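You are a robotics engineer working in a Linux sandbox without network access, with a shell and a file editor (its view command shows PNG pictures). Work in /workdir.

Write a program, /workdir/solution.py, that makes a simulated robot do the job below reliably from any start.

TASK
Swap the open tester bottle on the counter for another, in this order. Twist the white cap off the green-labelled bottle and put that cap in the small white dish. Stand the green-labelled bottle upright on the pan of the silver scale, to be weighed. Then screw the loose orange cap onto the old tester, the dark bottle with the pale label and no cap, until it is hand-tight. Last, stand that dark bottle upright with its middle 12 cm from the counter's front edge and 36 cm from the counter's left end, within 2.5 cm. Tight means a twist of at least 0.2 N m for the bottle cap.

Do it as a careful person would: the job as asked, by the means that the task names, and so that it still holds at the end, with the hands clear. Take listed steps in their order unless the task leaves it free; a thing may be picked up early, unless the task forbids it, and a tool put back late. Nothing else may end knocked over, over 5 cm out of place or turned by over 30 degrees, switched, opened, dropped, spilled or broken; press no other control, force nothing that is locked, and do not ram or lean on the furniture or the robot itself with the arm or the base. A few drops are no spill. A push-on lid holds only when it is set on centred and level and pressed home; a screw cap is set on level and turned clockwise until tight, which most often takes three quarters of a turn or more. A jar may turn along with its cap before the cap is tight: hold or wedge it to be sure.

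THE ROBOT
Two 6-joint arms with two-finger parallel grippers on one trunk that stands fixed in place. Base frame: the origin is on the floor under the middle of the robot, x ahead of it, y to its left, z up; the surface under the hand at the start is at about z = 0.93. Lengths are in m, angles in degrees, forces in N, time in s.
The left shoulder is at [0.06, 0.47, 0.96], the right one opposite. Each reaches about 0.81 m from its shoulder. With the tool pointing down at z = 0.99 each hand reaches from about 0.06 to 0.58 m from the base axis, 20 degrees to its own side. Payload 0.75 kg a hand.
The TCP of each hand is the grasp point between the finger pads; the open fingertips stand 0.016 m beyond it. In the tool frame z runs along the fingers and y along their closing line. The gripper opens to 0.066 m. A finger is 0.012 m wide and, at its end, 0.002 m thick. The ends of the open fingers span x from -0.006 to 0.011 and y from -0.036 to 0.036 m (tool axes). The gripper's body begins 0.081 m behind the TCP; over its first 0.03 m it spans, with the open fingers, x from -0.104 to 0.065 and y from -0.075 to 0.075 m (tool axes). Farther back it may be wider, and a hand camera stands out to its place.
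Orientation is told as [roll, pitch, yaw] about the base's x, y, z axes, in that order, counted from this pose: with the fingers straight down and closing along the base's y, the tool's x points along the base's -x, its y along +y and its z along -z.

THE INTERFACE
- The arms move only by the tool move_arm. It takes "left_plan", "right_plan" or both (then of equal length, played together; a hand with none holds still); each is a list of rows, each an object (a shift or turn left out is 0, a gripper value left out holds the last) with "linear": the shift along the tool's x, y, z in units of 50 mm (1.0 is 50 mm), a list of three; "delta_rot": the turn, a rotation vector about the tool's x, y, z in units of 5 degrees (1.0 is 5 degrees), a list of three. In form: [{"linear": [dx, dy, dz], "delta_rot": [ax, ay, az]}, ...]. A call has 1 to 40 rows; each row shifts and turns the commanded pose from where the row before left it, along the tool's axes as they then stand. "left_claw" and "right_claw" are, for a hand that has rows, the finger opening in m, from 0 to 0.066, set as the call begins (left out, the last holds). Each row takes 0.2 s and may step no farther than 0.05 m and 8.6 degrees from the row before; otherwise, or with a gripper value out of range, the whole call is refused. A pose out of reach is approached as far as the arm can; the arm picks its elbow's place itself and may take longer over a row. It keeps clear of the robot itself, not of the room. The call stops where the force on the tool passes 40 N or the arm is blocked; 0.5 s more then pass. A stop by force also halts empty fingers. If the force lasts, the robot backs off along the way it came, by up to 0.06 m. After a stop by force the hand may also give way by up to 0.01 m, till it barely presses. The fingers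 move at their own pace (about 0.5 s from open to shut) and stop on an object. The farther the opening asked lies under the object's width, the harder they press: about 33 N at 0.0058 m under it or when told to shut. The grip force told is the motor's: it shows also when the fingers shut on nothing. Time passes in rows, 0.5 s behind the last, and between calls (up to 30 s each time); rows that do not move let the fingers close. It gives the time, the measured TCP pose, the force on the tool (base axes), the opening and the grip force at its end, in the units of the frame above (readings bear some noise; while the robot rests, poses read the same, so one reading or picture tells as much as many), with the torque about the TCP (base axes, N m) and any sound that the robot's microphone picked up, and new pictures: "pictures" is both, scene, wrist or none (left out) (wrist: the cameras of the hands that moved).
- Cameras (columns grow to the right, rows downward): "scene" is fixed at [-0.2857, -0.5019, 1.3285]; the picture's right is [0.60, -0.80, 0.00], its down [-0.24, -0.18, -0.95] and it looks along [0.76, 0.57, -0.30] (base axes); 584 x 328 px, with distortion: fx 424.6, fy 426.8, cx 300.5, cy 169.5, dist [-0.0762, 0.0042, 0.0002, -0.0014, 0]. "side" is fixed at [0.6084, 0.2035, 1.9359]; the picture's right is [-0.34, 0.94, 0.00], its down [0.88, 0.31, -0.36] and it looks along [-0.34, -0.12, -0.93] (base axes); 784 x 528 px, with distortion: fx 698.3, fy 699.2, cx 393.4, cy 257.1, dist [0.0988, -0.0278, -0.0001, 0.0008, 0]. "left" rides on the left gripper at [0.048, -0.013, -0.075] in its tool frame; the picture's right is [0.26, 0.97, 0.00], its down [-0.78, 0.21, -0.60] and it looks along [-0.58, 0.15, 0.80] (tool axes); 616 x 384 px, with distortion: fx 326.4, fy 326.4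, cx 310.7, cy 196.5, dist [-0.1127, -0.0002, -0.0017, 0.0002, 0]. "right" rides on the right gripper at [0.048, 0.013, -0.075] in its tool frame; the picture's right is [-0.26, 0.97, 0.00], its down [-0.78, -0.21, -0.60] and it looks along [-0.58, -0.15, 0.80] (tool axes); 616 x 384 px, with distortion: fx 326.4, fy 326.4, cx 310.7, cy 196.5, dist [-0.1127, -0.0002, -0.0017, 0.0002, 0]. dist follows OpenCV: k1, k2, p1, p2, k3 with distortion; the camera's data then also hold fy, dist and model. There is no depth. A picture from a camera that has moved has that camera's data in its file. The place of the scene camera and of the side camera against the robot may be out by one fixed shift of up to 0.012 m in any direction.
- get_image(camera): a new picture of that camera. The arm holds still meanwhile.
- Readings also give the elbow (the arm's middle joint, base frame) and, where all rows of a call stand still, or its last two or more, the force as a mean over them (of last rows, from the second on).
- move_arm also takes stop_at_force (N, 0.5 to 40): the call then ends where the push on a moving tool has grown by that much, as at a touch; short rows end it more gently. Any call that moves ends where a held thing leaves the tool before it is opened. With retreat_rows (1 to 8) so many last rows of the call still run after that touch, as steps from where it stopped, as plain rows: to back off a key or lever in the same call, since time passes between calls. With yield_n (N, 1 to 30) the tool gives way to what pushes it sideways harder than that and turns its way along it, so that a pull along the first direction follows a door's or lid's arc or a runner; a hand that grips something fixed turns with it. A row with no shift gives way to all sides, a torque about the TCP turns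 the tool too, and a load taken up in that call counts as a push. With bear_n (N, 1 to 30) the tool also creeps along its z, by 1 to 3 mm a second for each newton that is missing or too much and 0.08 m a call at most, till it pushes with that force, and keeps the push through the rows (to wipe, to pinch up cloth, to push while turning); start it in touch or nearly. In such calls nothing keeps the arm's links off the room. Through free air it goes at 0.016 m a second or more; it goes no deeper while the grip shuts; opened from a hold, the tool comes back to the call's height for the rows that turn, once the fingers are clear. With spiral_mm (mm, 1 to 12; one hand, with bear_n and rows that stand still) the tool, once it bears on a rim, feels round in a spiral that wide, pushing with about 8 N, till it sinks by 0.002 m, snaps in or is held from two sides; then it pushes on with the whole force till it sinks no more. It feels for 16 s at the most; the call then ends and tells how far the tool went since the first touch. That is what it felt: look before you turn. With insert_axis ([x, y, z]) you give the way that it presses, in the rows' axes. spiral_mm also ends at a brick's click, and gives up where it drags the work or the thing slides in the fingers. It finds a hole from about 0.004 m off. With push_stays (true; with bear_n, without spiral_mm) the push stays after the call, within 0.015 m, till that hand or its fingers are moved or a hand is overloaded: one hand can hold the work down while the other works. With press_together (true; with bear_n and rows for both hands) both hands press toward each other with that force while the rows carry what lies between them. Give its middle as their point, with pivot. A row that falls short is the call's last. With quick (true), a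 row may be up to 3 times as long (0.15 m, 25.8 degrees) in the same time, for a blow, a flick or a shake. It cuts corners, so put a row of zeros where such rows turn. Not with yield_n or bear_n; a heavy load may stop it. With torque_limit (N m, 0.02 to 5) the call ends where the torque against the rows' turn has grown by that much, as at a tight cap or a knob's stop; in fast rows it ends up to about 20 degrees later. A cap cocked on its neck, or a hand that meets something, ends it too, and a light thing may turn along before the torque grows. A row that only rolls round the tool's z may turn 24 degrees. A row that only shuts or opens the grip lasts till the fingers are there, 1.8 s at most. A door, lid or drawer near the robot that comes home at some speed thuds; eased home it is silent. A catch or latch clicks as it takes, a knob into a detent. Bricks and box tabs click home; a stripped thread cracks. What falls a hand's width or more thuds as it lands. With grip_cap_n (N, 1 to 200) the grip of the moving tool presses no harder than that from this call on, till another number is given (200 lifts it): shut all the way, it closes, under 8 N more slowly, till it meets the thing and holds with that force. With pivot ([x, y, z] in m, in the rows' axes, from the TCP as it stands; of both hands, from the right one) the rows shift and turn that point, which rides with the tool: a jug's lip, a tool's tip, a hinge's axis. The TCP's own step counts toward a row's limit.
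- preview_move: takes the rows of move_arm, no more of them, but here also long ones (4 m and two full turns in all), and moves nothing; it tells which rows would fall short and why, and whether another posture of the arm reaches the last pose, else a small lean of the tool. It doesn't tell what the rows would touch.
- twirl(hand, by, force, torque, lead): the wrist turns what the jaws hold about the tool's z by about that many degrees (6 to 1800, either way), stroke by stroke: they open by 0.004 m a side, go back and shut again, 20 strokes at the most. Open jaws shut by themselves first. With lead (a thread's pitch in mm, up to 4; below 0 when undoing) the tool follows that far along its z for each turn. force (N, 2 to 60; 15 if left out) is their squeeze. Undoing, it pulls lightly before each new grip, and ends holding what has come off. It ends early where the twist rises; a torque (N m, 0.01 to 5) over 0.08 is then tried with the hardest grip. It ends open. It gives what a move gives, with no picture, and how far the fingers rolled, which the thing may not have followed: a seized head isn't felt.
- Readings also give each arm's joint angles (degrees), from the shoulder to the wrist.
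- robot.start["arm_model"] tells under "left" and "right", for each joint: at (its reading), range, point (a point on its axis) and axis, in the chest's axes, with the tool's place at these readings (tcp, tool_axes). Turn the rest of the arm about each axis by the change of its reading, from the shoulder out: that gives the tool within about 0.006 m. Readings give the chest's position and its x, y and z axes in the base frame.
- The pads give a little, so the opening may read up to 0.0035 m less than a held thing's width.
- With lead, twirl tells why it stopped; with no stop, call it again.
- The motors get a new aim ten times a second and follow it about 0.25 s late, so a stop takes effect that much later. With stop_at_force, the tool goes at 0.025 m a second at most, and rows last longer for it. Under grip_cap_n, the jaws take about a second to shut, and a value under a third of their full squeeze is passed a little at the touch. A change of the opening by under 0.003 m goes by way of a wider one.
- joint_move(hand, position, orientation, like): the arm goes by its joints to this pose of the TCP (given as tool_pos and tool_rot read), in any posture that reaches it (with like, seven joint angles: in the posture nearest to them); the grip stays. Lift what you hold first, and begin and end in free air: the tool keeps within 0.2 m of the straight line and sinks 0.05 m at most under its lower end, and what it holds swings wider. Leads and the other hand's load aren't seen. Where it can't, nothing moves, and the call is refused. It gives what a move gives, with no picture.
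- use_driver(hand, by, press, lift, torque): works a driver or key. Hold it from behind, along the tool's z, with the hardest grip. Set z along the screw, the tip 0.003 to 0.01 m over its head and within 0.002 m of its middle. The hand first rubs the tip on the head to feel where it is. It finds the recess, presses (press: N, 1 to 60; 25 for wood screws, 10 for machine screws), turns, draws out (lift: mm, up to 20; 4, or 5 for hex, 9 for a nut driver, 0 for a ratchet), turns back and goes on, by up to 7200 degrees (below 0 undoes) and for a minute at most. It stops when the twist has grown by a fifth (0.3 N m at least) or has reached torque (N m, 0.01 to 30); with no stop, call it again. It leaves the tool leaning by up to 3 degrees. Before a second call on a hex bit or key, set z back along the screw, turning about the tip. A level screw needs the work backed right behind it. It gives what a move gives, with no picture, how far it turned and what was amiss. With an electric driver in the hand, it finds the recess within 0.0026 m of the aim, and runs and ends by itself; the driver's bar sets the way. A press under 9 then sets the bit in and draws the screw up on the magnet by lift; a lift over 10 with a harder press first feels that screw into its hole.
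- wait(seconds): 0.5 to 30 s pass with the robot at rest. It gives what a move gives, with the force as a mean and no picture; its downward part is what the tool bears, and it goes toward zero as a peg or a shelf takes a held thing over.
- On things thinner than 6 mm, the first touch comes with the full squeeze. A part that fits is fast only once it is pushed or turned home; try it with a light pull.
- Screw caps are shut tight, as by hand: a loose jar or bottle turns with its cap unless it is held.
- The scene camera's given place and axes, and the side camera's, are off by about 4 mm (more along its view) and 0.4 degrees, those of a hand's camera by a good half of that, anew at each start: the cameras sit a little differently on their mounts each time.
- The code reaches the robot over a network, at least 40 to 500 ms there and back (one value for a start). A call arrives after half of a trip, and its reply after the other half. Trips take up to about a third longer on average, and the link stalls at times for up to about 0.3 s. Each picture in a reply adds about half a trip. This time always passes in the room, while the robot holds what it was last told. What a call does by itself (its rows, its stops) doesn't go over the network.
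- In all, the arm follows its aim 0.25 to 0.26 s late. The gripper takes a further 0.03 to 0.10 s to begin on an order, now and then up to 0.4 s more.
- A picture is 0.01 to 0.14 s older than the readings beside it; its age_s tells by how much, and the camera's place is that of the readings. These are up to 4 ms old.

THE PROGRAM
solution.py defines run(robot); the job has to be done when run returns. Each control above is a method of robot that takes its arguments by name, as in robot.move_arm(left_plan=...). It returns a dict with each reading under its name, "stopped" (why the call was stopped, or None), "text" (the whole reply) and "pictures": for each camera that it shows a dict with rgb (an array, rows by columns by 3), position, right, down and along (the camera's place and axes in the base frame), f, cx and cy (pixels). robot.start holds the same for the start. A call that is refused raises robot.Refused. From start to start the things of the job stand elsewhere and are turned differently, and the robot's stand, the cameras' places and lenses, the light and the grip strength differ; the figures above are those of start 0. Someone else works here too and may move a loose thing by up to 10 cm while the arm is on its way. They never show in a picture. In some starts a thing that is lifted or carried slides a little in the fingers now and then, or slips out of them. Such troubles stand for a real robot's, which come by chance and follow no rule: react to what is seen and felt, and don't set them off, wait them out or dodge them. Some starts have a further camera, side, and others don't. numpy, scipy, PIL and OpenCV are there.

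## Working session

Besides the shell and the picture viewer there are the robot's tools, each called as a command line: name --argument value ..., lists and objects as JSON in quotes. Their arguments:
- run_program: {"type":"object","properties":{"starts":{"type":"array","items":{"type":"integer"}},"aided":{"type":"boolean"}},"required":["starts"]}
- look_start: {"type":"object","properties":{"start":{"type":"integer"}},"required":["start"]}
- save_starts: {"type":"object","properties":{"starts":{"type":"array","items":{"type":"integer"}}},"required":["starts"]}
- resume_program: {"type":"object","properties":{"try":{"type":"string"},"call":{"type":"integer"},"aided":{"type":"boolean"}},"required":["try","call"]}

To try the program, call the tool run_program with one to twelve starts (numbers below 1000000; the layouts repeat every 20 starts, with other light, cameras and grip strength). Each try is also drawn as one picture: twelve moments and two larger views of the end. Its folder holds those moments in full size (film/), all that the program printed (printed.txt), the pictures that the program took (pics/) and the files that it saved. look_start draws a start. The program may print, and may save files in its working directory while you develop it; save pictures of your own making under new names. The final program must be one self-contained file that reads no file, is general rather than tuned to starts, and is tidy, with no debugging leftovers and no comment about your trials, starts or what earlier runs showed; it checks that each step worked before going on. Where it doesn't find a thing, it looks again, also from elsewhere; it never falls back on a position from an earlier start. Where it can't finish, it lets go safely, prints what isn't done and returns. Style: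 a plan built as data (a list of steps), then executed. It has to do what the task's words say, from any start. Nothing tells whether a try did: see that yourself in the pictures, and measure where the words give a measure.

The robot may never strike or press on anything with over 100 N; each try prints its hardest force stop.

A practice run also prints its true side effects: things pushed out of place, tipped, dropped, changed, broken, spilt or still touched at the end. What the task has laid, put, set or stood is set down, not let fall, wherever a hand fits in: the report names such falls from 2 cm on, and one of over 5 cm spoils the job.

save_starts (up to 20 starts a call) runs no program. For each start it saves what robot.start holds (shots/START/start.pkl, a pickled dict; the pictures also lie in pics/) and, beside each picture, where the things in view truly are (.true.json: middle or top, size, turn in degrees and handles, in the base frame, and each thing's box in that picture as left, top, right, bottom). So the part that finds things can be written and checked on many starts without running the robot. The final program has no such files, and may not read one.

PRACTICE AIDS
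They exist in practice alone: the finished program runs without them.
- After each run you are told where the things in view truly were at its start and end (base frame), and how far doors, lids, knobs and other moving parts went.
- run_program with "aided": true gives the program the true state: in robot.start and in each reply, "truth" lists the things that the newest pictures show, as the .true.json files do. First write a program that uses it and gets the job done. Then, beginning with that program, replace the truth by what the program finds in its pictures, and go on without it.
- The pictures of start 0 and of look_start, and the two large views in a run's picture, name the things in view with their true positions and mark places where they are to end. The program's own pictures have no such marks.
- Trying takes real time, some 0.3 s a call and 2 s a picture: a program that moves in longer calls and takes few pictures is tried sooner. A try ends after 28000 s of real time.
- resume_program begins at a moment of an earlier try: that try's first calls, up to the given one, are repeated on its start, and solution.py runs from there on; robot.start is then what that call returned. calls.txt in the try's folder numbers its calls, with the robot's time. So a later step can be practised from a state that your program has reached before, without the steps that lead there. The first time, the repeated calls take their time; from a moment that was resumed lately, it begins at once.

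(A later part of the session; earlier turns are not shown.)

```bash
cd /workdir && cat src/f_hands.py
```

```text
# ---------------------------------------------------------------- taking, carrying and setting down

CRUISE_Z = COUNTER_Z + 0.18  # with the TCP this high, the fingers pass over everything
VIEW_Z, VIEW_TILT = COUNTER_Z + 0.22, 24 * DEG
SIDE_TILT = 78 * DEG


@dataclass
class Grasp:
    """The point at `height` on a thing's axis comes to lie at `inside` (tool axes); the hand comes from `hover` back."""
    arm: Arm
    height: float
    inside: np.ndarray
    width: float
    tilt: float
    spin: float = 0.0
    hover: float = 0.09

    def stance(self, foot, back=0.0):
        return self.arm.backed(self.arm.bringing(self.inside, foot + self.height * EZ, self.tilt, self.spin), back)

    def reaches(self, foot):
        stances = self.stance(foot), self.stance(foot, self.hover), self.stance(foot + 0.04 * EZ)
        return all(self.arm.spare(stance) > SPARE and apart(stance[:3], self.arm.shoulder) > 0.2 for stance in stances)

    def skin(self, foot):
        """Points on the hand as it comes to a thing that stands there."""
        return np.vstack([self.arm.skin(self.stance(foot, back)) for back in np.linspace(0, self.hover, 3)])


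def top_grasp(arm, shape, tilt, spin=0.0):
    """A bottle is taken by its body, above its middle; a loose cap with the fingertips."""
    if shape.tall:
        return Grasp(arm, 0.052, np.array([0.0025, 0, 0.007]), 2 * shape.radius, tilt, spin, 0.1)
    return Grasp(arm, shape.height - 0.0105 + 0.004 * np.sin(tilt), np.array([0.001, 0, 0.0155]), 2 * shape.radius, tilt, spin, 0.06)


def side_grasp(arm, shape):
    return Grasp(arm, 0.051, np.array([0, 0, 0.007]), 2 * shape.radius, SIDE_TILT, hover=0.07)


def check(arm):
    """After a move: the hand must still have what it held, and must not have been stopped."""
    thing = arm.load
    if thing and arm.opening < thing.grasp.width - 0.006:
        let_go(arm)
        thing.lost = True
        raise Trouble(f"the {thing.name} slipped out of the fingers")
    if arm.stopped:
        raise Trouble(f"the {arm.name} hand was stopped on its way")


def go(arm, *stances, **options):
    arm.follow(*stances, **options)
    check(arm)


def raised(arm, stance):
    return arm.drawn_in(shifted(stance, max(CRUISE_Z - stance[2], 0) * EZ))


def travel(arm, stance):
    """Take a hand up, over everything and down to a stance; if it is empty, it opens."""
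    up, over = raised(arm, arm.stance()), raised(arm, stance)
    claw = None if arm.load else OPEN
    bends = [arm.wrist_bend(between) for between in np.linspace(up, over, 9)]
    if arm.adrift or min(bends) < 10 * DEG and max(bends) > -5 * DEG:
        go(arm, up)
        arm.swing(shifted(over, 0.03 * EZ) if arm.spare(shifted(over, 0.03 * EZ)) > SPARE else over)
        go(arm, over, stance, claw=claw)
    else:
        go(arm, up, over, stance, claw=claw)


def view_stance(arm, point, aside=0.0):
    """From here the hand's camera sees that point clear of the fingers."""
    out = max(apart(point, arm.shoulder) - 0.16, 0.2)
    place = arm.shoulder + out * level(bearing(point - arm.shoulder) + aside)
    return arm.drawn_in(stance_at(np.r_[place[:2], VIEW_Z], VIEW_TILT))


def inward(arm, degrees, out):
    """The point on the counter that far from the arm's shoulder, turned from straight ahead toward the other arm."""
    return np.r_[arm.shoulder[:2], COUNTER_Z] + out * level(-np.sign(arm.shoulder[1]) * degrees * DEG)


def parked(arm):
    return arm.miss(view_stance(arm, inward(arm, 25, 0.42))) < 0.03


def park(arm):
    if not parked(arm):
        travel(arm, view_stance(arm, inward(arm, 25, 0.42)))


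def watch(arm, point):
    """Stand back with the camera toward a point."""
    travel(arm, view_stance(arm, arm.shoulder + 0.42 * level(bearing(point - arm.shoulder))))


def make_room(world, but=None):
    """Park the hands; one that holds a standing bottle lets go of it."""
    for arm in sorted(world.arms, key=lambda arm: -arm.stance()[2]):
        if arm is not but:
            if arm.load and not arm.load.lifted:
                let_go(arm)
            park(arm)


def seek(world, thing):
    """See a thing anew, from one place after another if need be."""
    for arm in sorted(world.arms, key=lambda arm: apart(thing.at, arm.shoulder)):
        make_room(world)
        for aside in 0, 0.3, -0.3:
            travel(arm, view_stance(arm, thing.at, aside))
            if world.locate(thing, arm):
                return True
    return False


def approach(world, thing, grasp, *watchers):
    """Bring the open fingers round a thing, looking at it on the way; a watching hand looks before this one goes down."""
    arm, planned = grasp.arm, thing.at
    hover = grasp.stance(planned, grasp.hover)

    def confirm(retreat, *eyes):
        if not world.locate(thing, *eyes) or apart(thing.at, planned) > 0.02:
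            arm.follow(retreat)
            raise Trouble(f"the {thing.name} is not where it was")

    if watchers:
        travel(arm, raised(arm, hover))
        confirm(raised(arm, hover), *watchers)
        go(arm, hover)
    else:
        travel(arm, hover)
    for start, end in (grasp.hover, grasp.hover / 2), (grasp.hover / 2, 0):
        confirm(hover, arm)
        arm.settle(grasp.stance(thing.at, start), 0.004, 2)
        go(arm, grasp.stance(thing.at, end))
    arm.settle(grasp.stance(thing.at))


def close_on(arm, width):
    """Shut the fingers; tells whether they hold something that wide."""
    arm.set_claw(0)
    return -0.005 < arm.opening - width < 0.003


def draw_back(arm, distance, claw=OPEN):
    arm.set_claw(claw)
    arm.follow(arm.drawn_in(arm.backed(arm.stance(), distance)))


def take(world, thing, grasp, *watchers):
    arm = grasp.arm
    approach(world, thing, grasp, *watchers)
    if not close_on(arm, grasp.width):
        draw_back(arm, grasp.hover)
        raise Trouble(f"the fingers missed the {thing.name}")
    thing.put_in_hand(arm, thing.pose(), GRIPPED)
    thing.grasp = grasp


def let_go(arm):
    """Open the fingers and draw them back. What they held stands where they had it."""
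    thing = arm.load
    thing.stand()
    draw_back(arm, max(thing.grasp.hover, 0.07), OPEN if thing.shape.tall else thing.grasp.width + 0.008)


def course(world, arm, end, foot, above):
    """Stances that take the held thing straight to where `end` has it at `foot`, rising only where it has to."""
    thing, start = arm.load, arm.stance()
    line = np.linspace(shifted(start, -thing.at[2] * EZ), shifted(end, -foot[2] * EZ), 2 + int(apart(start, end) / 0.025))
    ends = thing.at[2] + 0.02, foot[2] + above
    heights = np.r_[ends[0], np.full(len(line) - 2, min(ends)), ends[1]]
    for i, stance in enumerate(line):
        while heights[i] < COUNTER_Z + 0.15 and world.gap(arm.skin(shifted(stance, heights[i] * EZ)), [thing], arm) < 0.012:
            heights[i] += 0.005
    return [arm.drawn_in(shifted(stance, z * EZ)) for stance, z in zip(line, maximum_filter1d(heights, 3))]


def carry(world, arm, foot, tilt, spin, *watchers, above=0.02):
    """Bring the held thing over a place in short legs, checking the grip after each, and look at both."""
    thing = arm.load
    stances = course(world, arm, arm.bringing(thing.base.local()[1], foot, tilt, spin), foot, above)
    thing.lifted = True
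    for leg in np.array_split(stances, (len(stances) + 1) // 2):
        go(arm, *leg, pace=0.015)
    bearers = [(other, other.at) for other in thing.beneath(foot)]
    pictures = world.look(arm, *watchers)
    for other, planned in bearers:
        world.trace(other, pictures)
        if apart(other.at, planned) > 0.015:
            raise Trouble(f"the {other.name} is not where it was")


def set_down(arm, foot, tilt, spin):
    """Lower the held thing till it rests with its foot at that point, and let go."""
    thing = arm.load
    axes, origin = thing.base.local()
    stance = arm.bringing(origin, foot, tilt, spin)
    lowest = (thing.shape.skin() @ (arm.pose_at(stance)[0] @ axes).T)[:, 2].min()
    stance = shifted(stance, -lowest * EZ)
    go(arm, shifted(stance, 0.008 * EZ), pace=0.01)
    arm.settle(shifted(stance, 0.008 * EZ), 0.003, 2)
    for depth in 0.005, 0.009, 0.013, 0.017:
        go(arm, shifted(stance, -depth * EZ), pace=0.005, learn=False)
        if arm.stance()[2] > stance[2] - depth + 0.003:
            break
    arm.rest(0.002)
    let_go(arm)


def lay(world, arm, foot, tilt, spin, *watchers, above=0.02):
    """Carry the held thing to a place, set it down, and see that it and what bears it are there."""
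    thing, bearers = arm.load, arm.load.beneath(foot)
    ground = (bearers or [world.counter])[0]
    spot = ground.within(foot)
    carry(world, arm, foot, tilt, spin, *watchers, above=above)
    set_down(arm, ground.point(spot), tilt, spin)
    pictures = world.look(*watchers or [arm])
    for each in *bearers, thing:
        world.shows(each, pictures)


def best_top_grasp(world, thing, places):
    """The steepest grasp from above with room for the hand at each of these places."""
    tilts = np.arange(20 if thing.shape.tall else 0, 51, 5) * DEG
    grasps = [top_grasp(arm, thing.shape, tilt, spin * DEG) for arm in world.arms if not arm.load
              for tilt in tilts for spin in ((0, -45, 45, 90) if tilt == 0 else (0,))]

    def merit(grasp):
        room = min(world.gap(grasp.skin(place), [thing, *thing.beneath(place)]) for place in places)
        return min(room, 0.015) - 0.01 * grasp.tilt - 0.002 * abs(grasp.spin)

    return max((grasp for grasp in grasps if all(map(grasp.reaches, places))), key=merit, default=None)


def move(world, thing, place):
    """Take a thing from above and stand it at a place; if no hand reaches both, by way of a spot between the hands."""
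    if thing.arm and not thing.grasp.reaches(place):
        put_aside(world, thing)
    if not thing.arm:
        grasp = best_top_grasp(world, thing, [thing.at, place])
        if not grasp:
            place = world.free_spot(thing, lambda spot: -max(apart(spot, arm.shoulder) for arm in world.arms))
            grasp = best_top_grasp(world, thing, [thing.at, place])
        if not grasp:
            raise Trouble(f"no hand reaches the {thing.name}")
        make_room(world, but=grasp.arm)
        take(world, thing, grasp)
    lay(world, thing.arm, place, thing.grasp.tilt, thing.grasp.spin)


def put_aside(world, thing):
    """Stand a held thing on the nearest free spot."""
    arm, grasp = thing.arm, thing.grasp
    if not thing.lifted:
        return let_go(arm)
    spot = world.free_spot(thing, lambda spot: -apart(spot, thing.at) - (not grasp.reaches(spot)))
    lay(world, arm, spot, grasp.tilt, grasp.spin)
```

```bash
cd /workdir && cat src/c_est.py && cat /tmp/t2.py
```

```text
# ---------------------------------------------------------------- the joint estimate

class Belief:
    """A Gaussian belief about all unknowns: the arms' and cameras' errors and the places of things."""

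    def __init__(self):
        self.x, self.mean, self.weight = np.zeros(0), np.zeros(0), np.zeros((0, 0))

    def add(self, spreads):
        """New unknowns around zero; gives their indices."""
        old, count = len(self.x), len(spreads)
        self.x, self.mean = np.r_[self.x, np.zeros(count)], np.r_[self.mean, np.zeros(count)]
        self.weight = np.pad(self.weight, (0, count))
        self.weight[old:, old:] = np.diag(np.maximum(spreads, 1e-6) ** -2.0)
        return np.arange(old, old + count)

    def fit(self, sightings, tolerance, keep=False):
        """Robust Gauss-Newton steps; with `keep` the sightings become part of the belief."""
        for _ in range(4):
            weight, pull = self.weight.copy(), self.weight @ (self.mean - self.x)
            for sighting in sightings:
                misses, slopes, index = sighting.linearised()
                trust = sighting.strength / sighting.shape.noise ** 2 / (1 + (misses / tolerance) ** 2)
                np.add.at(weight, np.ix_(index, index), slopes.T @ (slopes * trust[:, None]))
                np.add.at(pull, index, -slopes.T @ (misses * trust))
            self.x = self.x + np.linalg.solve(weight, pull)
        if keep:
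            self.mean, self.weight = self.x.copy(), weight


class Frame:
    """A pose within a parent frame (or the base frame), with six unknowns: a small turn and a shift."""

    def __init__(self, belief, axes, origin, index, parent=None):
        self.belief, self.axes, self.origin, self.index, self.parent = belief, axes, np.array(origin, float), index, parent

    def within(self, parent):
        return Frame(self.belief, self.axes, self.origin, self.index, parent)

    def local(self):
        x = self.belief.x[self.index]
        return turn(x[:3]) @ self.axes, self.origin + x[3:]

    def pose(self):
        return self.chain()[:2]

    def chain(self):
        """Axes, origin, the unknowns it depends on, and the twist about the base's origin for each."""
        outer, start, index, twists = self.parent.chain() if self.parent else (np.eye(3), 0, [], np.zeros((0, 6)))
        axes, origin = self.local()
        origin = start + outer @ origin
        own = np.block([[outer.T, np.cross(origin, outer.T)], [np.zeros((3, 3)), outer.T]])
        return outer @ axes, origin, np.r_[index, self.index].astype(int), np.vstack([twists, own])


class HandFrame:
    """The true pose of a hand at one moment: its joints' readings, the arm's errors and a little play."""

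    def __init__(self, arm):
        self.arm, self.joints, self.opening = arm, arm.joints, arm.opening
        self.play = arm.belief.add(JOINT_PLAY)
        self.index = np.r_[arm.errors, self.play]
        self.basis = np.hstack([arm.error_basis(self.joints), np.eye(6)])

    def pose(self):
        return self.chain()[:2]

    def chain(self):
        axes, origin, spins, pivots = self.arm.forward(self.joints + self.basis @ self.arm.belief.x[self.index])
        return axes, origin, self.index, self.basis.T @ np.hstack([spins, np.cross(pivots, spins)])


def sample(image, pixels):
    pixels = pixels.astype(np.float32)
    return cv2.remap(image, pixels[..., 0], pixels[..., 1], cv2.INTER_LINEAR)


class Picture:
    """One picture with its camera's frame, and the search for outlines in it."""

    def __init__(self, shot, frame):
        self.frame, self.rgb = frame, shot["rgb"]
        self.focal = np.array([shot["f"], shot.get("fy", shot["f"])])
        self.centre = np.array([shot["cx"], shot["cy"]])
        self.bend = np.array(shot.get("dist", np.zeros(5)), float)
        colours = self.rgb.astype(np.float32)
        light = colours.mean(2)
        colours /= np.maximum(np.median(colours[light >= np.percentile(light, 75)], 0), 1)
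        red, green, blue = np.moveaxis(colours, 2, 0)
        self.channels = [colours.mean(2), green - red, red - blue]
        self.slopes = {blur: [self.slope(c, blur) for c in self.channels] for blur in (0.8, 1.8)}
        self.clear = np.pad(np.ones(np.array(light.shape) - 6, np.float32), 3)
        self.solids = []

    @staticmethod
    def slope(channel, blur):
        """The gradient, scaled so that a sharp step gives about its height."""
        smooth = cv2.GaussianBlur(channel, (0, 0), blur)
        gain = 2.5 * np.hypot(blur, 1.0) / 8
        return np.dstack([cv2.Sobel(smooth, cv2.CV_32F, 1, 0), cv2.Sobel(smooth, cv2.CV_32F, 0, 1)]) * np.float32(gain)

    def pixels(self, seen):
        """Where points, given in the camera's axes, show; those out of view go far outside."""
        depth = np.maximum(seen[..., 2], 1e-3)
        x, y = seen[..., 0] / depth, seen[..., 1] / depth
        k1, k2, p1, p2, k3 = self.bend
        r2 = x * x + y * y
        gain = 1 + r2 * (k1 + r2 * (k2 + r2 * k3))
        bent = np.stack([x * gain + 2 * p1 * x * y + p2 * (r2 + 2 * x * x),
                         y * gain + p1 * (r2 + 2 * y * y) + 2 * p2 * x * y], -1)
        return np.where(r2[..., None] < 2.4, bent * self.focal + self.centre, -1e4)

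    def relative(self, pose):
        """A pose in the camera's axes."""
        return seen_from(self.frame.pose(), pose)

    def mask(self, shape, pose):
        """Leave out the part of the picture that this solid, close to the lens, covers."""
        axes, origin = self.relative(pose)
        height, width = self.clear.shape
        grid = np.mgrid[2:height:4, 2:width:4][::-1].transpose(1, 2, 0).astype(float)
        lens = np.array([[self.focal[0], 0, self.centre[0]], [0, self.focal[1], self.centre[1]], [0, 0, 1]])
        flat = cv2.undistortPoints(grid.reshape(-1, 1, 2), lens, self.bend).reshape(grid.shape)
        rays = np.dstack([flat, np.ones(grid.shape[:2])])
        covered = np.zeros(grid.shape[:2], bool)
        for depth in np.arange(0.015, 0.115, 0.002):
            covered |= shape.holds((rays * depth - origin) @ axes, -0.0008)
        covered = cv2.resize(covered.astype(np.uint8), (width, height), interpolation=cv2.INTER_NEAREST)
        self.clear = self.clear * (1 - cv2.dilate(covered, np.ones((5, 5), np.uint8)))

    def plain(self, points):
        """Which of these points show, and as a plain, pale surface."""
        light, green, warm = (cv2.GaussianBlur(channel, (0, 0), 1.5) for channel in self.channels)
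        plain = (norm(self.slopes[1.8][LIGHT]) < 0.06) & (light > 0.55) & (np.hypot(green, warm) < 0.05) & (self.clear > 0.5)
        plain = cv2.morphologyEx(plain.astype(np.uint8), cv2.MORPH_OPEN, np.ones((21, 21), np.uint8))
        return sample(plain.astype(np.float32), self.pixels(self.relative((np.eye(3), points))[1])) > 0.9

    def outline(self, shape, pose, own=None):
        """The outline points of a shape at that pose which no solid hides."""
        axes, origin = pose
        eye = self.frame.pose()[1]
        points = shape.outline((eye - origin) @ axes)
        at = points["at"] @ axes.T + origin
        steps = np.minimum(np.r_[0.002:0.02:0.002, 0.02:0.22:0.006], norm(eye - at)[:, None])
        rays = at[:, None] + unit(eye - at)[:, None] * steps[..., None]
        shown = np.ones(len(at), bool)
        for solid, (turned, base) in [(shape, pose)] + [(s, p) for name, s, p in self.solids if name != own]:
            shown &= ~solid.holds((rays - base) @ turned).any(1)
        return points[shown]

    def place(self, points, pose):
        """Camera coordinates, pixels and outward normals of outline points."""
        axes, origin = self.relative(pose)
        seen = points["at"] @ axes.T + origin
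        pixels = self.pixels(seen)
        along = unit(self.pixels(seen + 1e-4 * points["along"] @ axes.T) - pixels)
        normals = along[:, ::-1] * [-1, 1]
        outward = self.pixels(seen + 1e-4 * points["out"] @ axes.T) - pixels
        return seen, pixels, normals * np.sign((outward * normals).sum(1))[:, None]

    def response(self, points, pixels, normals, blur):
        """How well each pixel (one row a point) looks like that point's edge; 1 is as expected."""
        slope = np.zeros(pixels.shape, np.float32)
        for channel in set(points["channel"]):
            rows = points["channel"] == channel
            slope[rows] = sample(self.slopes[blur][channel], pixels[rows])
        across = (slope[..., 0] * normals[:, :1] + slope[..., 1] * normals[:, 1:]) * np.sign(points["step"])[:, None]
        along = slope[..., 0] * normals[:, 1:] - slope[..., 1] * normals[:, :1]
        return np.where(points["signed"][:, None], across, abs(across)) / abs(points["step"])[:, None], \
            abs(along) / abs(points["step"])[:, None]

    def scores(self, points, pose, shifts, masked=True):
        """How well the outline fits at each of these shifts (base axes)."""
        seen, _, normals = self.place(points, pose)
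        pixels = self.pixels(seen[:, None] + (shifts @ self.frame.pose()[0])[None])
        across, along = self.response(points, pixels, normals, 1.8)
        clear = sample(self.clear, pixels) if masked else np.ones(across.shape)
        return (np.clip(across - along, 0, 1) * clear).sum(0) / (clear.sum(0) + 0.35 * (1 - clear).sum(0) + 3)

    def nudged(self, shape, pose, reach, own=None, masked=True):
        """The pose shifted, by up to `reach` along each of the base's axes, to where the shape fits best."""
        points = self.outline(shape, pose, own)
        if not len(points):
            return pose
        step = max(2.5 * norm(self.relative(pose)[1]) / self.focal[0], 0.001)
        shifts = np.stack(np.meshgrid(*(np.linspace(-r, r, 1 + 2 * int(r / step + 0.5)) for r in reach)), -1).reshape(-1, 3)
        scores = self.scores(points[::1 + len(points) // 80], pose, shifts, masked)
        return pose[0], pose[1] + shifts[(scores - 0.03 * norm(shifts) / max(reach)).argmax()]

    def search(self, shape, pose, reach, own=None):
        """The best places for a shape within a level reach (x, y) of a pose, as (score, pose)."""
        axes, middle = pose
        eye = self.frame.pose()[1]
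        counts = np.ceil(np.asarray(reach) / 0.03).astype(int)
        half = reach / counts
        found = []
        for cell in np.ndindex(*counts):
            origin = middle + np.r_[(2 * np.array(cell) + 1 - counts) * half, 0]
            pixel = self.pixels(self.relative((axes, origin))[1])
            if (abs(pixel - self.centre) > self.centre + 0.09 * self.focal / norm(origin - eye)).any():
                continue
            points = self.outline(shape, (axes, origin), own)
            if len(points) < 10:
                continue
            points = points[::1 + len(points) // 60]
            step = max(2.5 * norm(origin - eye) / self.focal[0], 0.0008)
            x, y = np.meshgrid(*(np.linspace(-h, h, 2 + int(2 * h / step)) for h in half))
            shifts = np.c_[x.ravel(), y.ravel(), np.zeros(x.size)]
            scores = self.scores(points, (axes, origin), shifts)
            found.append((scores.max(), (axes, origin + shifts[scores.argmax()])))
        return sorted(found, key=lambda f: -f[0])


class Sighting:
    """A shape's outline points matched to edges in one picture."""

    def __init__(self, picture, shape, name, frame=None, masked=True):
        self.picture, self.shape, self.name, self.frame, self.masked = picture, shape, name, frame, masked
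        self.quality, self.count, self.pose = 0.0, 0, None

    @property
    def sure(self):
        return self.quality > 0.42 and self.count >= 16

    @property
    def weight(self):
        return self.quality ** 2 * self.count

    def match(self, reach, pose=None):
        """Find each point's edge within `reach` pixels of where the pose puts it."""
        picture, pose = self.picture, pose or self.frame.pose()
        points = picture.outline(self.shape, pose, self.name)
        _, pixels, normals = picture.place(points, pose)
        shown = (pixels > 3).all(1) & (pixels < np.array(picture.clear.shape[::-1]) - 4).all(1)
        if self.masked and shown.any():
            shown &= sample(picture.clear, pixels[None])[0] > 0.9
        points, pixels, normals = points[shown], pixels[shown], normals[shown]
        self.points, self.edges, self.normals, self.strength = points, pixels, normals, np.zeros(len(points))
        self.quality, self.count, self.shown = 0.0, 0, len(points)
        if not len(points):
            return self
        offsets = np.arange(-reach - 0.5, reach + 0.6, 0.5)
        across, along = picture.response(points, pixels[:, None] + normals[:, None] * offsets[:, None], normals, 0.8)
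        before, here, after = across[:, :-2], across[:, 1:-1], across[:, 2:]
        peaks = np.where((here >= before) & (here > after) & (here > 1.2 * along[:, 1:-1]), np.minimum(here, 1), 0)
        best = np.arange(len(points)), (peaks * np.exp(-0.5 * (offsets[1:-1] / reach) ** 2)).argmax(1)
        bow = np.minimum(before[best] - 2 * here[best] + after[best], -1e-6)
        offset = offsets[1:-1][best[1]] + np.clip(0.25 * (before[best] - after[best]) / bow, -0.25, 0.25)
        self.edges = pixels + normals * offset[:, None]
        self.strength = np.where(peaks[best] > 0.3, peaks[best], 0)
        close = self.strength * (abs(offset) < 1.6)
        self.count, self.quality = int((close > 0).sum()), close.sum() / (len(points) + 4)
        return self

    def slopes(self, pose):
        """Each point's miss in pixels, and how it changes with a twist about the base's origin."""
        axes, origin = self.picture.frame.pose()
        at = self.points["at"] @ pose[0].T + pose[1]
        seen = (at - origin) @ axes
        pixels = self.picture.pixels(seen)
        change = (self.picture.pixels(seen[:, None] + 1e-5 * axes) - pixels[:, None]) / 1e-5
        gradient = (change * self.normals[:, None]).sum(2)
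        return ((pixels - self.edges) * self.normals).sum(1), np.hstack([np.cross(at, gradient), gradient])

    def misfit(self):
        """By how many pixels the outline, as the belief has it, mostly misses the edges."""
        return np.percentile(abs(self.slopes(self.frame.pose())[0][self.strength > 0]), 70)

    def linearised(self):
        axes, origin, index, twists = self.frame.chain()
        _, _, camera_index, camera_twists = self.picture.frame.chain()
        misses, slopes = self.slopes((axes, origin))
        return misses, slopes @ np.vstack([twists, -camera_twists]).T, np.r_[index, camera_index]

    def snap(self, pose, spreads, reaches=(5, 3, 2)):
        """Fit the pose to this picture alone, within these spreads of turn and shift."""
        axes, origin = pose
        moved = np.zeros(6)
        for reach in reaches:
            self.match(reach, (axes, origin))
            for _ in range(2):
                misses, slopes = self.slopes((axes, origin))
                slopes[:, :3] -= np.cross(origin, slopes[:, 3:])
                trust = self.strength / (1 + (misses / (0.35 * reach)) ** 2)
                prior = np.maximum(spreads, 1e-6) ** -2.0
                step = np.linalg.solve(slopes.T @ (slopes * trust[:, None]) + np.diag(prior),
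                                       -slopes.T @ (misses * trust) - prior * moved)
                axes, origin, moved = turn(step[:3]) @ axes, origin + step[3:], moved + step
        self.pose = axes, origin
        return self.match(reaches[-1], self.pose)
import sys;sys.path.insert(0,'/workdir/dev')
import replay,lib,core,numpy as np,cv2,types,io,contextlib,os
D='015_start36'
L=lib.loadlog(D); m=core.mod()
class R:
    start=L[0][2]; i=0
    class Refused(Exception): pass
    def __getattr__(s,n):
        def f(**k):
            R.i+=1; return L[R.i][2]
        return f
P=[]
ch=m.World.chart
def chart(W,p): P.extend(p); ch(W,p)
m.World.chart=chart
J=m.Job(R()); J.survey(); W=J.world
print([round(p.frame.pose()[1][2]-.93,3) for p in P])
for t in W.things: print(t.name,t.at.round(3))
room=W.counter.shape.room; im=np.dstack([np.clip(room*3000,0,255).astype(np.uint8)]*3)
ims=[cv2.resize(im,None,fx=6,fy=6,interpolation=0)[::-1]]+[p.rgb for p in P]
lib.sheet(ims,'a',3,500)
```

```bash
cd /workdir && cat src/d_arm.py && cat dev/hooks.py dev/harness.py dev/replay.py dev/mk.py; ls runs | tail -30
```

```text
# ---------------------------------------------------------------- the arms

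JOINTS = [0, 1, 3, 4, 5, 6]  # of the seven readings; the third is no real joint
JOINT_OFFSET = np.array([0.6, 0.8, 1.0, 2.0, 2.0, 3.0]) * DEG  # spreads of the readings' errors
JOINT_SAG = np.array([0.15, 0.3, 1.0, 1.0]) * DEG  # of the second to fifth joint, for each N m of weight
JOINT_PLAY = np.array([0.1, 0.15, 0.15, 0.3, 0.3, 0.4]) * DEG
# Friction leaves a joint behind its aim by about this much, moving down and up its scale,
# and the shoulder by more for each N m that it bears.
LAG = np.array([[-0.12, -0.6, -0.65, -0.1, -0.25, -0.2], [0.12, 0.5, 0.1, 0.1, 0.15, 0.2]]) * DEG
LOAD_LAG = np.outer([-0.24, -0.12], np.eye(6)[1]) * DEG
STILL = {"linear": [0, 0, 0], "delta_rot": [0, 0, 0]}
TILT, SPIN = 3, 4
SPARE = 0.018  # the arm is never stretched closer than this to its full length
OPEN = 0.066


def stance_at(point, tilt=0.0, spin=0.0):
    """A hand's pose in its arm's upright plane: the TCP, the tilt from straight down, the spin about the tool's z."""
    return np.r_[point, tilt, spin]


def shifted(stance, shift):
    return stance + np.r_[shift, 0, 0]


def spun(stance, spin):
    return np.r_[stance[:SPIN], spin]


def shot_pose(shot):
    return squared_up(np.array([shot["right"], shot["down"], shot["along"]], float).T), np.array(shot["position"], float)


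def tool_pose(reply, name):
    axes = Rotation.from_euler("xyz", reply[name + "_tool_rot"], degrees=True).as_matrix() @ TOOL_DOWN
    return axes, np.array(reply[name + "_tool_pos"], float)


class Kinematics:
    """An arm's geometry, and its true pose as the readings and the belief give it."""

    def __init__(self, start, name, belief):
        model, chest = start["arm_model"][name], np.array(start["chest position"])
        self.name, self.belief = name, belief
        self.home = np.radians(model["at"])[JOINTS]
        self.limits = np.radians(model["range"])[JOINTS]
        self.pivots, self.spins = np.array(model["point"])[JOINTS] + chest, unit(np.array(model["axis"])[JOINTS])
        self.home_pose = squared_up(np.transpose(model["tool_axes"])), model["tcp"] + chest
        self.shoulder = self.pivots[1]
        self.links = norm(np.diff([self.shoulder, self.pivots[2], self.pivots[4], self.home_pose[1]], axis=0))
        flat = self.home * [1, 1, 1, 0, 1, 1]
        self.zero = flat - self.angles_at(self.stance_of(self.forward(flat)[:2]))
        self.errors = belief.add(np.r_[JOINT_OFFSET, JOINT_SAG])
        self.joints, self.frame = self.home, None
        self.read(start)
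        (axes, origin), (eye_axes, eye) = tool_pose(start, name), shot_pose(start["pictures"][name])
        self.camera = Frame(belief, axes.T @ eye_axes, (eye - origin) @ axes, belief.add([0.25 * DEG] * 3 + [0.0025] * 3))

    def read(self, reply):
        """Take in a reply's readings; the tool's position refines the rounded joint angles."""
        joints = np.radians(reply[self.name + "_joint angles"])[JOINTS]
        _, origin, spins, pivots = self.forward(joints)
        levers = np.cross(spins, origin - pivots)
        self.joints = joints + levers @ np.linalg.solve(levers.T @ levers + 0.03 * np.eye(3),
                                                        tool_pose(reply, self.name)[1] - origin)
        self.opening, self.grip = reply[self.name + "_gripper_width"], reply[self.name + "_gripper_force"]
        self.moment = np.array(reply[self.name + "_moment"])

    def forward(self, joints):
        """The tool's axes and origin at these joint angles, and each joint's axis and a point on it."""
        axes, shift, spins, pivots = np.eye(3), np.zeros(3), [], []
        for spin, pivot, angle in zip(self.spins, self.pivots, joints - self.home):
            spins.append(axes @ spin)
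            pivots.append(axes @ pivot + shift)
            axes = axes @ turn(spin * angle)
            shift = pivots[-1] - axes @ pivot
        return axes @ self.home_pose[0], axes @ self.home_pose[1] + shift, np.array(spins), np.array(pivots)

    def pose_at(self, stance):
        heading = turn(EZ * bearing(stance[:3] - self.shoulder))
        return heading @ turn(-EY * stance[TILT]) @ TOOL_DOWN @ turn(EZ * stance[SPIN]), stance[:3]

    def stance_of(self, pose):
        axes = turn(-EZ * bearing(pose[1] - self.shoulder)) @ pose[0]
        tilt = np.arctan2(axes[0, 2], -axes[2, 2])
        return stance_at(pose[1], tilt, bearing(axes[:, 0] @ turn(-EY * tilt) @ TOOL_DOWN))

    def bringing(self, inside, point, tilt, spin=0.0):
        """The stance that brings a point given in the tool's axes to a point in the room."""
        stance = stance_at(point, tilt, spin)
        for _ in range(4):
            stance[:3] = point - self.pose_at(stance)[0] @ inside
        return stance

    def backed(self, stance, distance):
        return shifted(stance, -distance * self.pose_at(stance)[0][:, 2])

    def drawn_in(self, stance):
        """The stance, brought toward the shoulder if it is out of reach."""
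        while self.spare(stance) < SPARE:
            stance = shifted(stance, -0.003 * level(bearing(stance[:3] - self.shoulder)))
        return stance

    def wrist_bend(self, stance):
        return self.zero[4] + self.angles_at(stance)[4]

    def wrist_at(self, stance):
        """The wrist's place in the arm's plane, as a complex number from the shoulder."""
        out = stance[:3] - self.shoulder
        return norm(out[:2]) + 1j * (out[2] + self.links[2] * np.exp(1j * stance[TILT]))

    def angles_at(self, stance):
        wrist, (upper, fore, _) = self.wrist_at(stance), self.links
        rise = np.angle(wrist) + np.arccos(min((abs(wrist) ** 2 + upper ** 2 - fore ** 2) / (2 * upper * abs(wrist)), 1))
        slope = np.angle(wrist - upper * np.exp(1j * rise))
        return np.array([bearing(stance[:3] - self.shoulder) * self.spins[0, 2], -rise, rise - slope, 0,
                         slope - stance[TILT], stance[SPIN] * self.spins[5] @ self.home_pose[0][:, 2]])

    def joints_at(self, stance):
        """What the joints read when the hand truly has that stance."""
        joints = self.zero + self.angles_at(stance)
        return joints - self.error(joints)

    def spare(self, stance):
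        """How much farther the arm could stretch."""
        return self.links[:2].sum() - abs(self.wrist_at(stance))

    def error_basis(self, joints):
        """How each of the arm's unknown errors bends each joint: fixed offsets, and sag under the links' weight."""
        axes, origin, spins, pivots = self.forward(joints)
        weights = [(8, (pivots[1] + pivots[2]) / 2, 1), (12, (pivots[2] + pivots[4]) / 2, 2), (7, origin - 0.1 * axes[:, 2], 4)]
        basis = np.eye(6, 10)
        for j in range(1, 5):
            basis[j, 5 + j] = sum(np.cross(at - pivots[j], -load * EZ) @ spins[j] for load, at, last in weights if j <= last)
        return basis

    def hand(self):
        """The hand's frame now; it is the same frame for as long as the arm has not moved."""
        if self.frame is None or abs(self.frame.joints - self.joints).max() > 0.15 * DEG:
            self.frame = HandFrame(self)
        return self.frame

    def error(self, joints):
        """True less read joint angles; the play found in the last picture holds near that posture."""
        error = self.error_basis(joints) @ self.belief.x[self.errors]
        if self.frame is not None:
            error += self.belief.x[self.frame.play] * np.exp(-(norm((joints - self.frame.joints)[:5]) / (25 * DEG)) ** 2)
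        return error

    def pose(self):
        return self.forward(self.joints + self.error(self.joints))[:2]

    def stance(self):
        return self.stance_of(self.pose())


class Arm(Kinematics):
    """Moves an arm through stances, aiming each joint ahead by what its friction will hold back."""

    def __init__(self, robot, name, belief, team):
        super().__init__(robot.start, name, belief)
        self.robot, self.team = robot, team
        self.aim, self.lag, self.way = self.joints, LAG.copy(), np.zeros(6, int)
        self.stopped, self.load, self.adrift = None, None, True

    def call(self, control, **arguments):
        try:
            reply = getattr(self.robot, control)(**arguments)
        except self.robot.Refused as refusal:
            raise Trouble(f"the {self.name} arm refused a move: {refusal}") from None
        for arm in self.team:
            arm.read(reply)
        self.stopped = reply["stopped"]
        if self.stopped:
            self.aim, self.adrift = self.joints + self.lags(self.joints).mean(0), True
        return reply

    def play(self, rows, claw=None, **options):
        if claw is not None:
            options[self.name + "_claw"] = float(claw)
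        return self.call("move_arm", **{self.name + "_plan": rows}, **options)

    def rows_to(self, aim):
        """Rows from the last aim to a new one."""
        (axes, origin), (to_axes, to) = self.forward(self.aim)[:2], self.forward(aim)[:2]
        rotation = turn_of(axes.T @ to_axes)
        count = int(max(norm(to - origin) / 0.045, norm(rotation) / (8 * DEG))) + 1
        self.aim = aim
        return [{"linear": ((to - origin) @ axes @ turn(rotation * i / count) / count / 0.05).tolist(),
                 "delta_rot": (rotation / count / (5 * DEG)).tolist()} for i in range(count)]

    def swing(self, stance):
        """Go by the joints, whatever the wrist's posture; for an empty hand high above the counter."""
        aim = self.joints_at(stance)
        axes, origin = self.forward(aim)[:2]
        angles = Rotation.from_matrix(axes @ TOOL_DOWN).as_euler("xyz", degrees=True)
        self.aim, self.adrift = aim, False
        self.call("joint_move", hand=self.name, position=origin.tolist(), orientation=angles.tolist(),
                  like=np.degrees(np.insert(aim, 2, 0)).tolist())

    def lags(self, joints):
        return self.lag + LOAD_LAG * self.error_basis(joints)[1, 6]

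    def follow(self, *stances, pace=0.025, learn=True, **options):
        """Go through the stances in straight lines, by `pace` a row."""
        rows, last, rested = [], self.stance(), self.joints
        lag, self.way = self.aim - self.joints, np.zeros(6, int)
        for stance in stances:
            count = int(max(norm((stance - last)[:3]) / pace, abs(stance - last)[3:].max() / (7 * DEG))) + 1
            for between in np.linspace(last, stance, count + 1)[1:]:
                joints = self.joints_at(between)
                moving = abs(joints - rested) > 0.1 * DEG
                self.way = np.where(moving, np.sign(joints - rested), self.way)
                down, up = self.lags(joints)
                lag = np.where(moving, np.where(self.way > 0, up, down), lag)
                rested = np.where(moving, joints, rested)
                rows += self.rows_to(joints + lag)
            last = stance
        rows.append(STILL)
        for part in np.array_split(rows, len(rows) // 41 + 1):
            self.play(list(part), **options)
            if self.stopped:
                return
        if learn:
            surprise = np.array([self.way < 0, self.way > 0]) * (self.aim - self.joints - self.lags(self.joints))
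            self.lag = np.clip(self.lag + 0.5 * surprise, LAG - 0.8 * DEG, LAG + 0.8 * DEG)

    def miss(self, stance):
        """How far the hand is from a stance; a turn counts by what it does 5 cm away."""
        (axes, origin), (to_axes, to) = self.pose(), self.pose_at(stance)
        return np.hypot(norm(to - origin), 0.05 * norm(turn_of(axes.T @ to_axes)))

    def settle(self, stance, tolerance=0.002, tries=5):
        for _ in range(tries):
            if self.miss(stance) < tolerance:
                break
            self.follow(stance)

    def rest(self, depth):
        """Aim a little below where the hand is; an aim left ahead of it would make the arm creep."""
        joints = self.joints + self.joints_at(shifted(self.stance(), -depth * EZ)) - self.joints_at(self.stance())
        self.play(self.rows_to(joints + self.lags(joints).mean(0)))

    def set_claw(self, opening):
        self.play([STILL] * 3, claw=opening)

    def skin(self, stance=None):
        """Points on the hand and on what it holds, now or at a stance."""
        axes, origin = self.pose() if stance is None else self.pose_at(stance)
        points = Fingers(self.opening if self.load else OPEN).skin()
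        if self.load:
            turned, foot = self.load.base.local()
            points = np.vstack([points, self.load.shape.skin() @ turned.T + foot])
        return points @ axes.T + origin


DBG=[]
def dbg(*a): DBG.append(' '.join(str(x) for x in a))
def truth_report(W):
    r=LOG[-1][2]; out=[]
    for t in r.get('truth',[]):
        k={'spirulina bottle':W.green,'lutein bottle':W.dark,'sample dish':W.dish}.get(t['name'])
        if t['name']=='bottle cap':
            c=[x for x in(W.orange,W.white) if x.base and apart(x.at,t['centre'])<.03]; k=min(c,key=lambda x:norm(x.at-t['centre'])) if c else None
        if k and k.base:
            h={'s':.017,'b':k.shape.height/2,'l':.0485}.get(t['name'][0]) if t['name'][:2]!='sp' else .044
            e=np.round((k.point(EZ*h)-t['centre'])*1e3).astype(int)
            if k.seen or k.arm or abs(e).max()>8: out.append(f"{k.name[:3]}{'*'*k.seen}{'^'*bool(k.arm)} {e[0]},{e[1]},{e[2]}"+(f" t{t['tilt']}" if t['tilt'] else ''))
    if W.orange.arm and W.dark.arm and apart(W.orange.at,W.dark.at)<.01: out.append('REL '+str(np.round((W.orange.at-W.dark.point(.097*EZ))*1e3,1)))
    return ' | '.join(out)
_look=World.look
def look(W,*arms):
    p=_look(W,*arms); dbg('  look',len(LOG)-1,''.join(a.name[0] for a in arms),truth_report(W)); return p
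World.look=look
_pih=Thing.put_in_hand
def put_in_hand(T,arm,pose,spreads):
    if spreads is SLIDING: dbg('  SLID',T.name,np.round((pose[1]-T.at)*1e3),round(np.degrees(norm(turn_of(pose[0].T@T.pose()[0])))))
    _pih(T,arm,pose,spreads)
Thing.put_in_hand=put_in_hand
_course=course
def course(W,arm,end,foot,above):
    S=_course(W,arm,end,foot,above); dbg('  course',len(LOG),arm.load.name[:5],arm.name[0],f'tilt {np.degrees(end[TILT]):.0f}',[int(1e3*(s[2]-arm.stance()[2]+arm.load.at[2]-COUNTER_Z)) for s in S]); return S
_plan=make_plan
def make_plan(job):
    plan=_plan(job)
    for s in plan:
        def act(s=s,f=s.act):
            dbg('STEP',len(LOG),s.name,job.twister and job.twister.name)
            try: f()
            except Trouble as t: dbg('TROUBLE',len(LOG)-1,t); raise
        s.act=act
    return plan
_spin=Job.spin_to
def spin_to(J,s):
    _spin(J,s); m=round(float(J.twister.moment[2]),2)
    if DBG[-1].startswith('  tw'): DBG[-1]+=f' {m}'
    else: dbg('  tw',len(LOG)-1,m)
Job.spin_to=spin_to
_db=draw_back
def draw_back(arm,*a):
    if arm.moment[2]>.3 and not arm.load: arm.call('move_arm',pictures='wrist',left_plan=[STILL],right_plan=[STILL]); dbg('  tightpic',len(LOG)-1)
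    _db(arm,*a)


# ---- development only
import pickle, time, traceback
np.set_printoptions(precision=3, suppress=True, linewidth=170)
LOG = []
class Proxy:
    def __init__(s, robot):
        s._r = robot; s.start = robot.start; s.Refused = robot.Refused; LOG.append(('start', {}, robot.start))
    def __getattr__(s, n):
        f = getattr(s._r, n)
        def g(**k):
            r = f(**k); LOG.append((n, k, r))
            note = [l for l in r.get('text', '').split('\n') if not l.startswith(('left_', 'right_', 'chest', 't:')) and l.strip() and 'joints allow' not in l and not l.startswith(('picture','Picture'))]
            if note and not r.get('pictures') or r.get('stopped'): dbg('   #', len(LOG) - 1, n, r.get('stopped'), [l[:200] for l in note])
            return r
        return g
_run = run
def run(robot):
    t = time.process_time()
    try: _run(Proxy(robot))
    except Exception: print(traceback.format_exc())
    finally:
        open('dbg.txt','w').write('\n'.join(DBG)+'\n'); pickle.dump(LOG, open('log.pkl', 'wb')); print('calls', len(LOG), 'pics', sum(len(r['pictures']) for _, _, r in LOG), 'cpu', round(time.process_time() - t))
"""replay.py RUN idx,idx,... [own]: feeds the logged replies to the run's (or the present) program and draws the looks"""
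import sys;sys.path.insert(0,'/workdir/dev')
import lib,core,os,types,pickle,numpy as np,cv2,io,contextlib
def replay(d,src=None,want=(),quiet=True,hook=None):
    L=lib.loadlog(d); src=src or open(f'/workdir/runs/{d}/solution.py').read()
    m=types.ModuleType('sol'); sys.modules['sol']=m; exec(compile(src,'sol','exec'),m.__dict__)
    class Done(BaseException): pass
    class R:
        start=L[0][2]; i=0
        class Refused(Exception): pass
        def __getattr__(s,n):
            def f(**k):
                R.i+=1
                if R.i>=len(L) or (want and R.i>max(want)): raise Done
                if L[R.i][0]!=n or bool(L[R.i][1].get('pictures'))!=bool(k.get('pictures')): sys.stderr.write(f'diverged at {R.i}\n'); raise Done
                return L[R.i][2]
            return f
    ims=[];labels=[]
    keep=m.World.keep
    def kept(W,S,*a,**k):
        keep(W,S,*a,**k)
        if R.i in want and R.i not in labels:
            for p in W._last:
                W.block(p); al=[W.sight(p,t,.012) for t in W.things]
                sys.stderr.write(f'{R.i} '+' '.join(f'{s.name[:3]} q{s.quality:.2f} n{s.count}/{s.shown}' for s in al if s.shown)+'\n')
                ims.append(draw(p,al)); labels.append(R.i)
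            if hook: hook(m,W,R.i)
    pics=m.World.pictures
    def pictures(W,*a,**k): W._last=pics(W,*a,**k); return W._last
    m.World.keep=kept; m.World.pictures=pictures
    os.chdir('/tmp'); m.pickle=types.SimpleNamespace(dump=lambda *a:0)
    try:
        with contextlib.redirect_stdout(io.StringIO() if quiet else sys.stdout): m.run(R())
    except Done: pass
    return ims,labels
def draw(p,S,z=2):
    im=cv2.resize(lib.gam(p.rgb,.7),None,fx=z,fy=z,interpolation=cv2.INTER_CUBIC)
    k=cv2.resize(p.clear,None,fx=z,fy=z)<.5; im[k,2]=np.minimum(im[k,2],215)+40
    for s in S:
        if not len(s.points): continue
        for u,w in zip(p.place(s.points,s.frame.pose())[1],s.strength):
            if abs(u).max()<2000: cv2.circle(im,tuple(int(round(a*16)) for a in (u+.5)*z-.5),36,(255,0,0) if w else (255,255,0),-1,cv2.LINE_AA,4)
    return im
if __name__=='__main__':
    src=core.build()+''.join(open(f'/workdir/dev/{f}.py').read() for f in sys.argv[3:]) if sys.argv[3:] else None
    ims,labels=replay(sys.argv[1],src,[int(a) for a in sys.argv[2].split(',')])
    lib.sheet(ims,'a',min(len(ims),2),760,labels)
import sys;sys.path.insert(0,'/workdir/dev')
import core
parts=sys.argv[1]; src=core.build(None if parts=='all' else parts)
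for f in sys.argv[2:]: src+=open(f'/workdir/dev/{f}.py').read()
open('/workdir/solution.py','w').write(src); compile(src,'s','exec')
012_start5
012_start6
012_start8
012_start9
013_start13
013_start14
013_start15
013_start16
013_start17
013_start18
013_start19
013_start20
013_start21
013_start5
014_start12
014_start2
014_start22
014_start23
014_start24
014_start25
014_start26
014_start27
015_start28
015_start29
015_start30
015_start31
015_start33
015_start34
015_start35
015_start36
```

```bash
cd /workdir && cat runs/015_start36/dbg.txt | head -30; cat dev/lib.py dev/core.py; python3 /tmp/t2.py
```

```text
STEP 1 find the things and the counter's corner None
faults [(3, 5)]
STEP 25 bring the green-labelled bottle between the hands None
TROUBLE 24 there is no free spot that both hands reach
STEP 25 bring the green-labelled bottle between the hands right
TROUBLE 24 there is no free spot that both hands reach
STEP 25 bring the green-labelled bottle between the hands right
TROUBLE 24 there is no free spot that both hands reach
STEP 25 bring the green-labelled bottle between the hands right
TROUBLE 24 there is no free spot that both hands reach
STEP 25 bring the green-labelled bottle between the hands right
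TROUBLE 24 there is no free spot that both hands reach
import pickle,json,glob,numpy as np,cv2
from scipy.spatial.transform import Rotation as Rot
from scipy.optimize import least_squares
np.set_printoptions(precision=4,suppress=True,linewidth=170)
def load(i): return pickle.load(open(f'/workdir/shots/{i}/start.pkl','rb'))
def truth(i,c): return json.load(open(f'/workdir/shots/{i}/pics/000_{c}.true.json'))['things']
def camR(p):
    R=np.array([p['right'],p['down'],p['along']],float).T
    u,_,v=np.linalg.svd(R); return u@v
def proj(p,X,R=None,t=None):
    R=camR(p) if R is None else R; t=np.array(p['position']) if t is None else t
    c=(np.asarray(X,float)-t)@R
    x,y=c[...,0]/c[...,2],c[...,1]/c[...,2]
    k1,k2,p1,p2,k3=p['dist']; r2=x*x+y*y; s=1+k1*r2+k2*r2*r2+k3*r2**3
    xd=x*s+2*p1*x*y+p2*(r2+2*x*x); yd=y*s+p1*(r2+2*y*y)+2*p2*x*y
    return np.stack([p['f']*xd+p['cx'],p['fy']*yd+p['cy']],-1)
def ray(p,uv):
    K=np.array([[p['f'],0,p['cx']],[0,p['fy'],p['cy']],[0,0,1]])
    n=cv2.undistortPointsIter(np.asarray(uv,float).reshape(-1,1,2),K,np.array(p['dist']),None,None,(3,50,1e-9)).reshape(-1,2)
    return np.c_[n,np.ones(len(n))]
def onz(p,uv,z):
    d=ray(p,uv)@camR(p).T; t=np.array(p['position'])
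    return t+d*((z-t[2])/d[:,2])[:,None]
A=np.linspace(0,2*np.pi,48,endpoint=False)
def ring(c,r,z): return np.c_[c[0]+r*np.cos(A),c[1]+r*np.sin(A),np.full(len(A),z)]
def gam(im,g=0.6): return (255*(im/255.)**g).astype(np.uint8)
def loadlog(d): return pickle.load(open(f'/workdir/runs/{d}/log.pkl','rb'))
def sheet(ims,name,cols=4,w=480,labels=None):
    out=[]
    for i,im in enumerate(ims):
        im=cv2.resize(np.ascontiguousarray(im[:,:,::-1]),(w,int(w*im.shape[0]/im.shape[1])),interpolation=cv2.INTER_AREA if w<im.shape[1] else cv2.INTER_CUBIC)
        cv2.putText(im,str(labels[i] if labels else i),(5,18),0,0.55,(0,255,255),2); out.append(im)
    h=max(i.shape[0] for i in out)
    out=[cv2.copyMakeBorder(i,0,h-i.shape[0],0,0,0) for i in out]
    while len(out)%cols: out.append(out[0]*0)
    cv2.imwrite(f'/workdir/v/{name}.png',np.vstack([np.hstack(out[j:j+cols]) for j in range(0,len(out),cols)]))
import glob,sys,types
def build(parts=None):
    return ''.join(open(f).read() for f in sorted(glob.glob('/workdir/src/*.py')) if parts is None or f.split('/')[-1][0] in parts)
def mod(parts=None):
    src=build(parts); open('/workdir/dev/_m.py','w').write(src); sys.modules.pop('_m',None); sys.dont_write_bytecode=True
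    import _m; return _m
[np.float64(0.278), np.float64(0.279), np.float64(0.277), np.float64(0.275), np.float64(0.269), np.float64(0.27), np.float64(0.275), np.float64(0.271)]
green-labelled bottle [ 0.452 -0.166  0.93 ]
dark bottle [ 0.569 -0.194  0.93 ]
orange cap [ 0.567 -0.32   0.93 ]
dish [ 0.324 -0.363  0.93 ]
scale [0.486 0.015 0.93 ]
counter [0.214 0.163 0.93 ]
```

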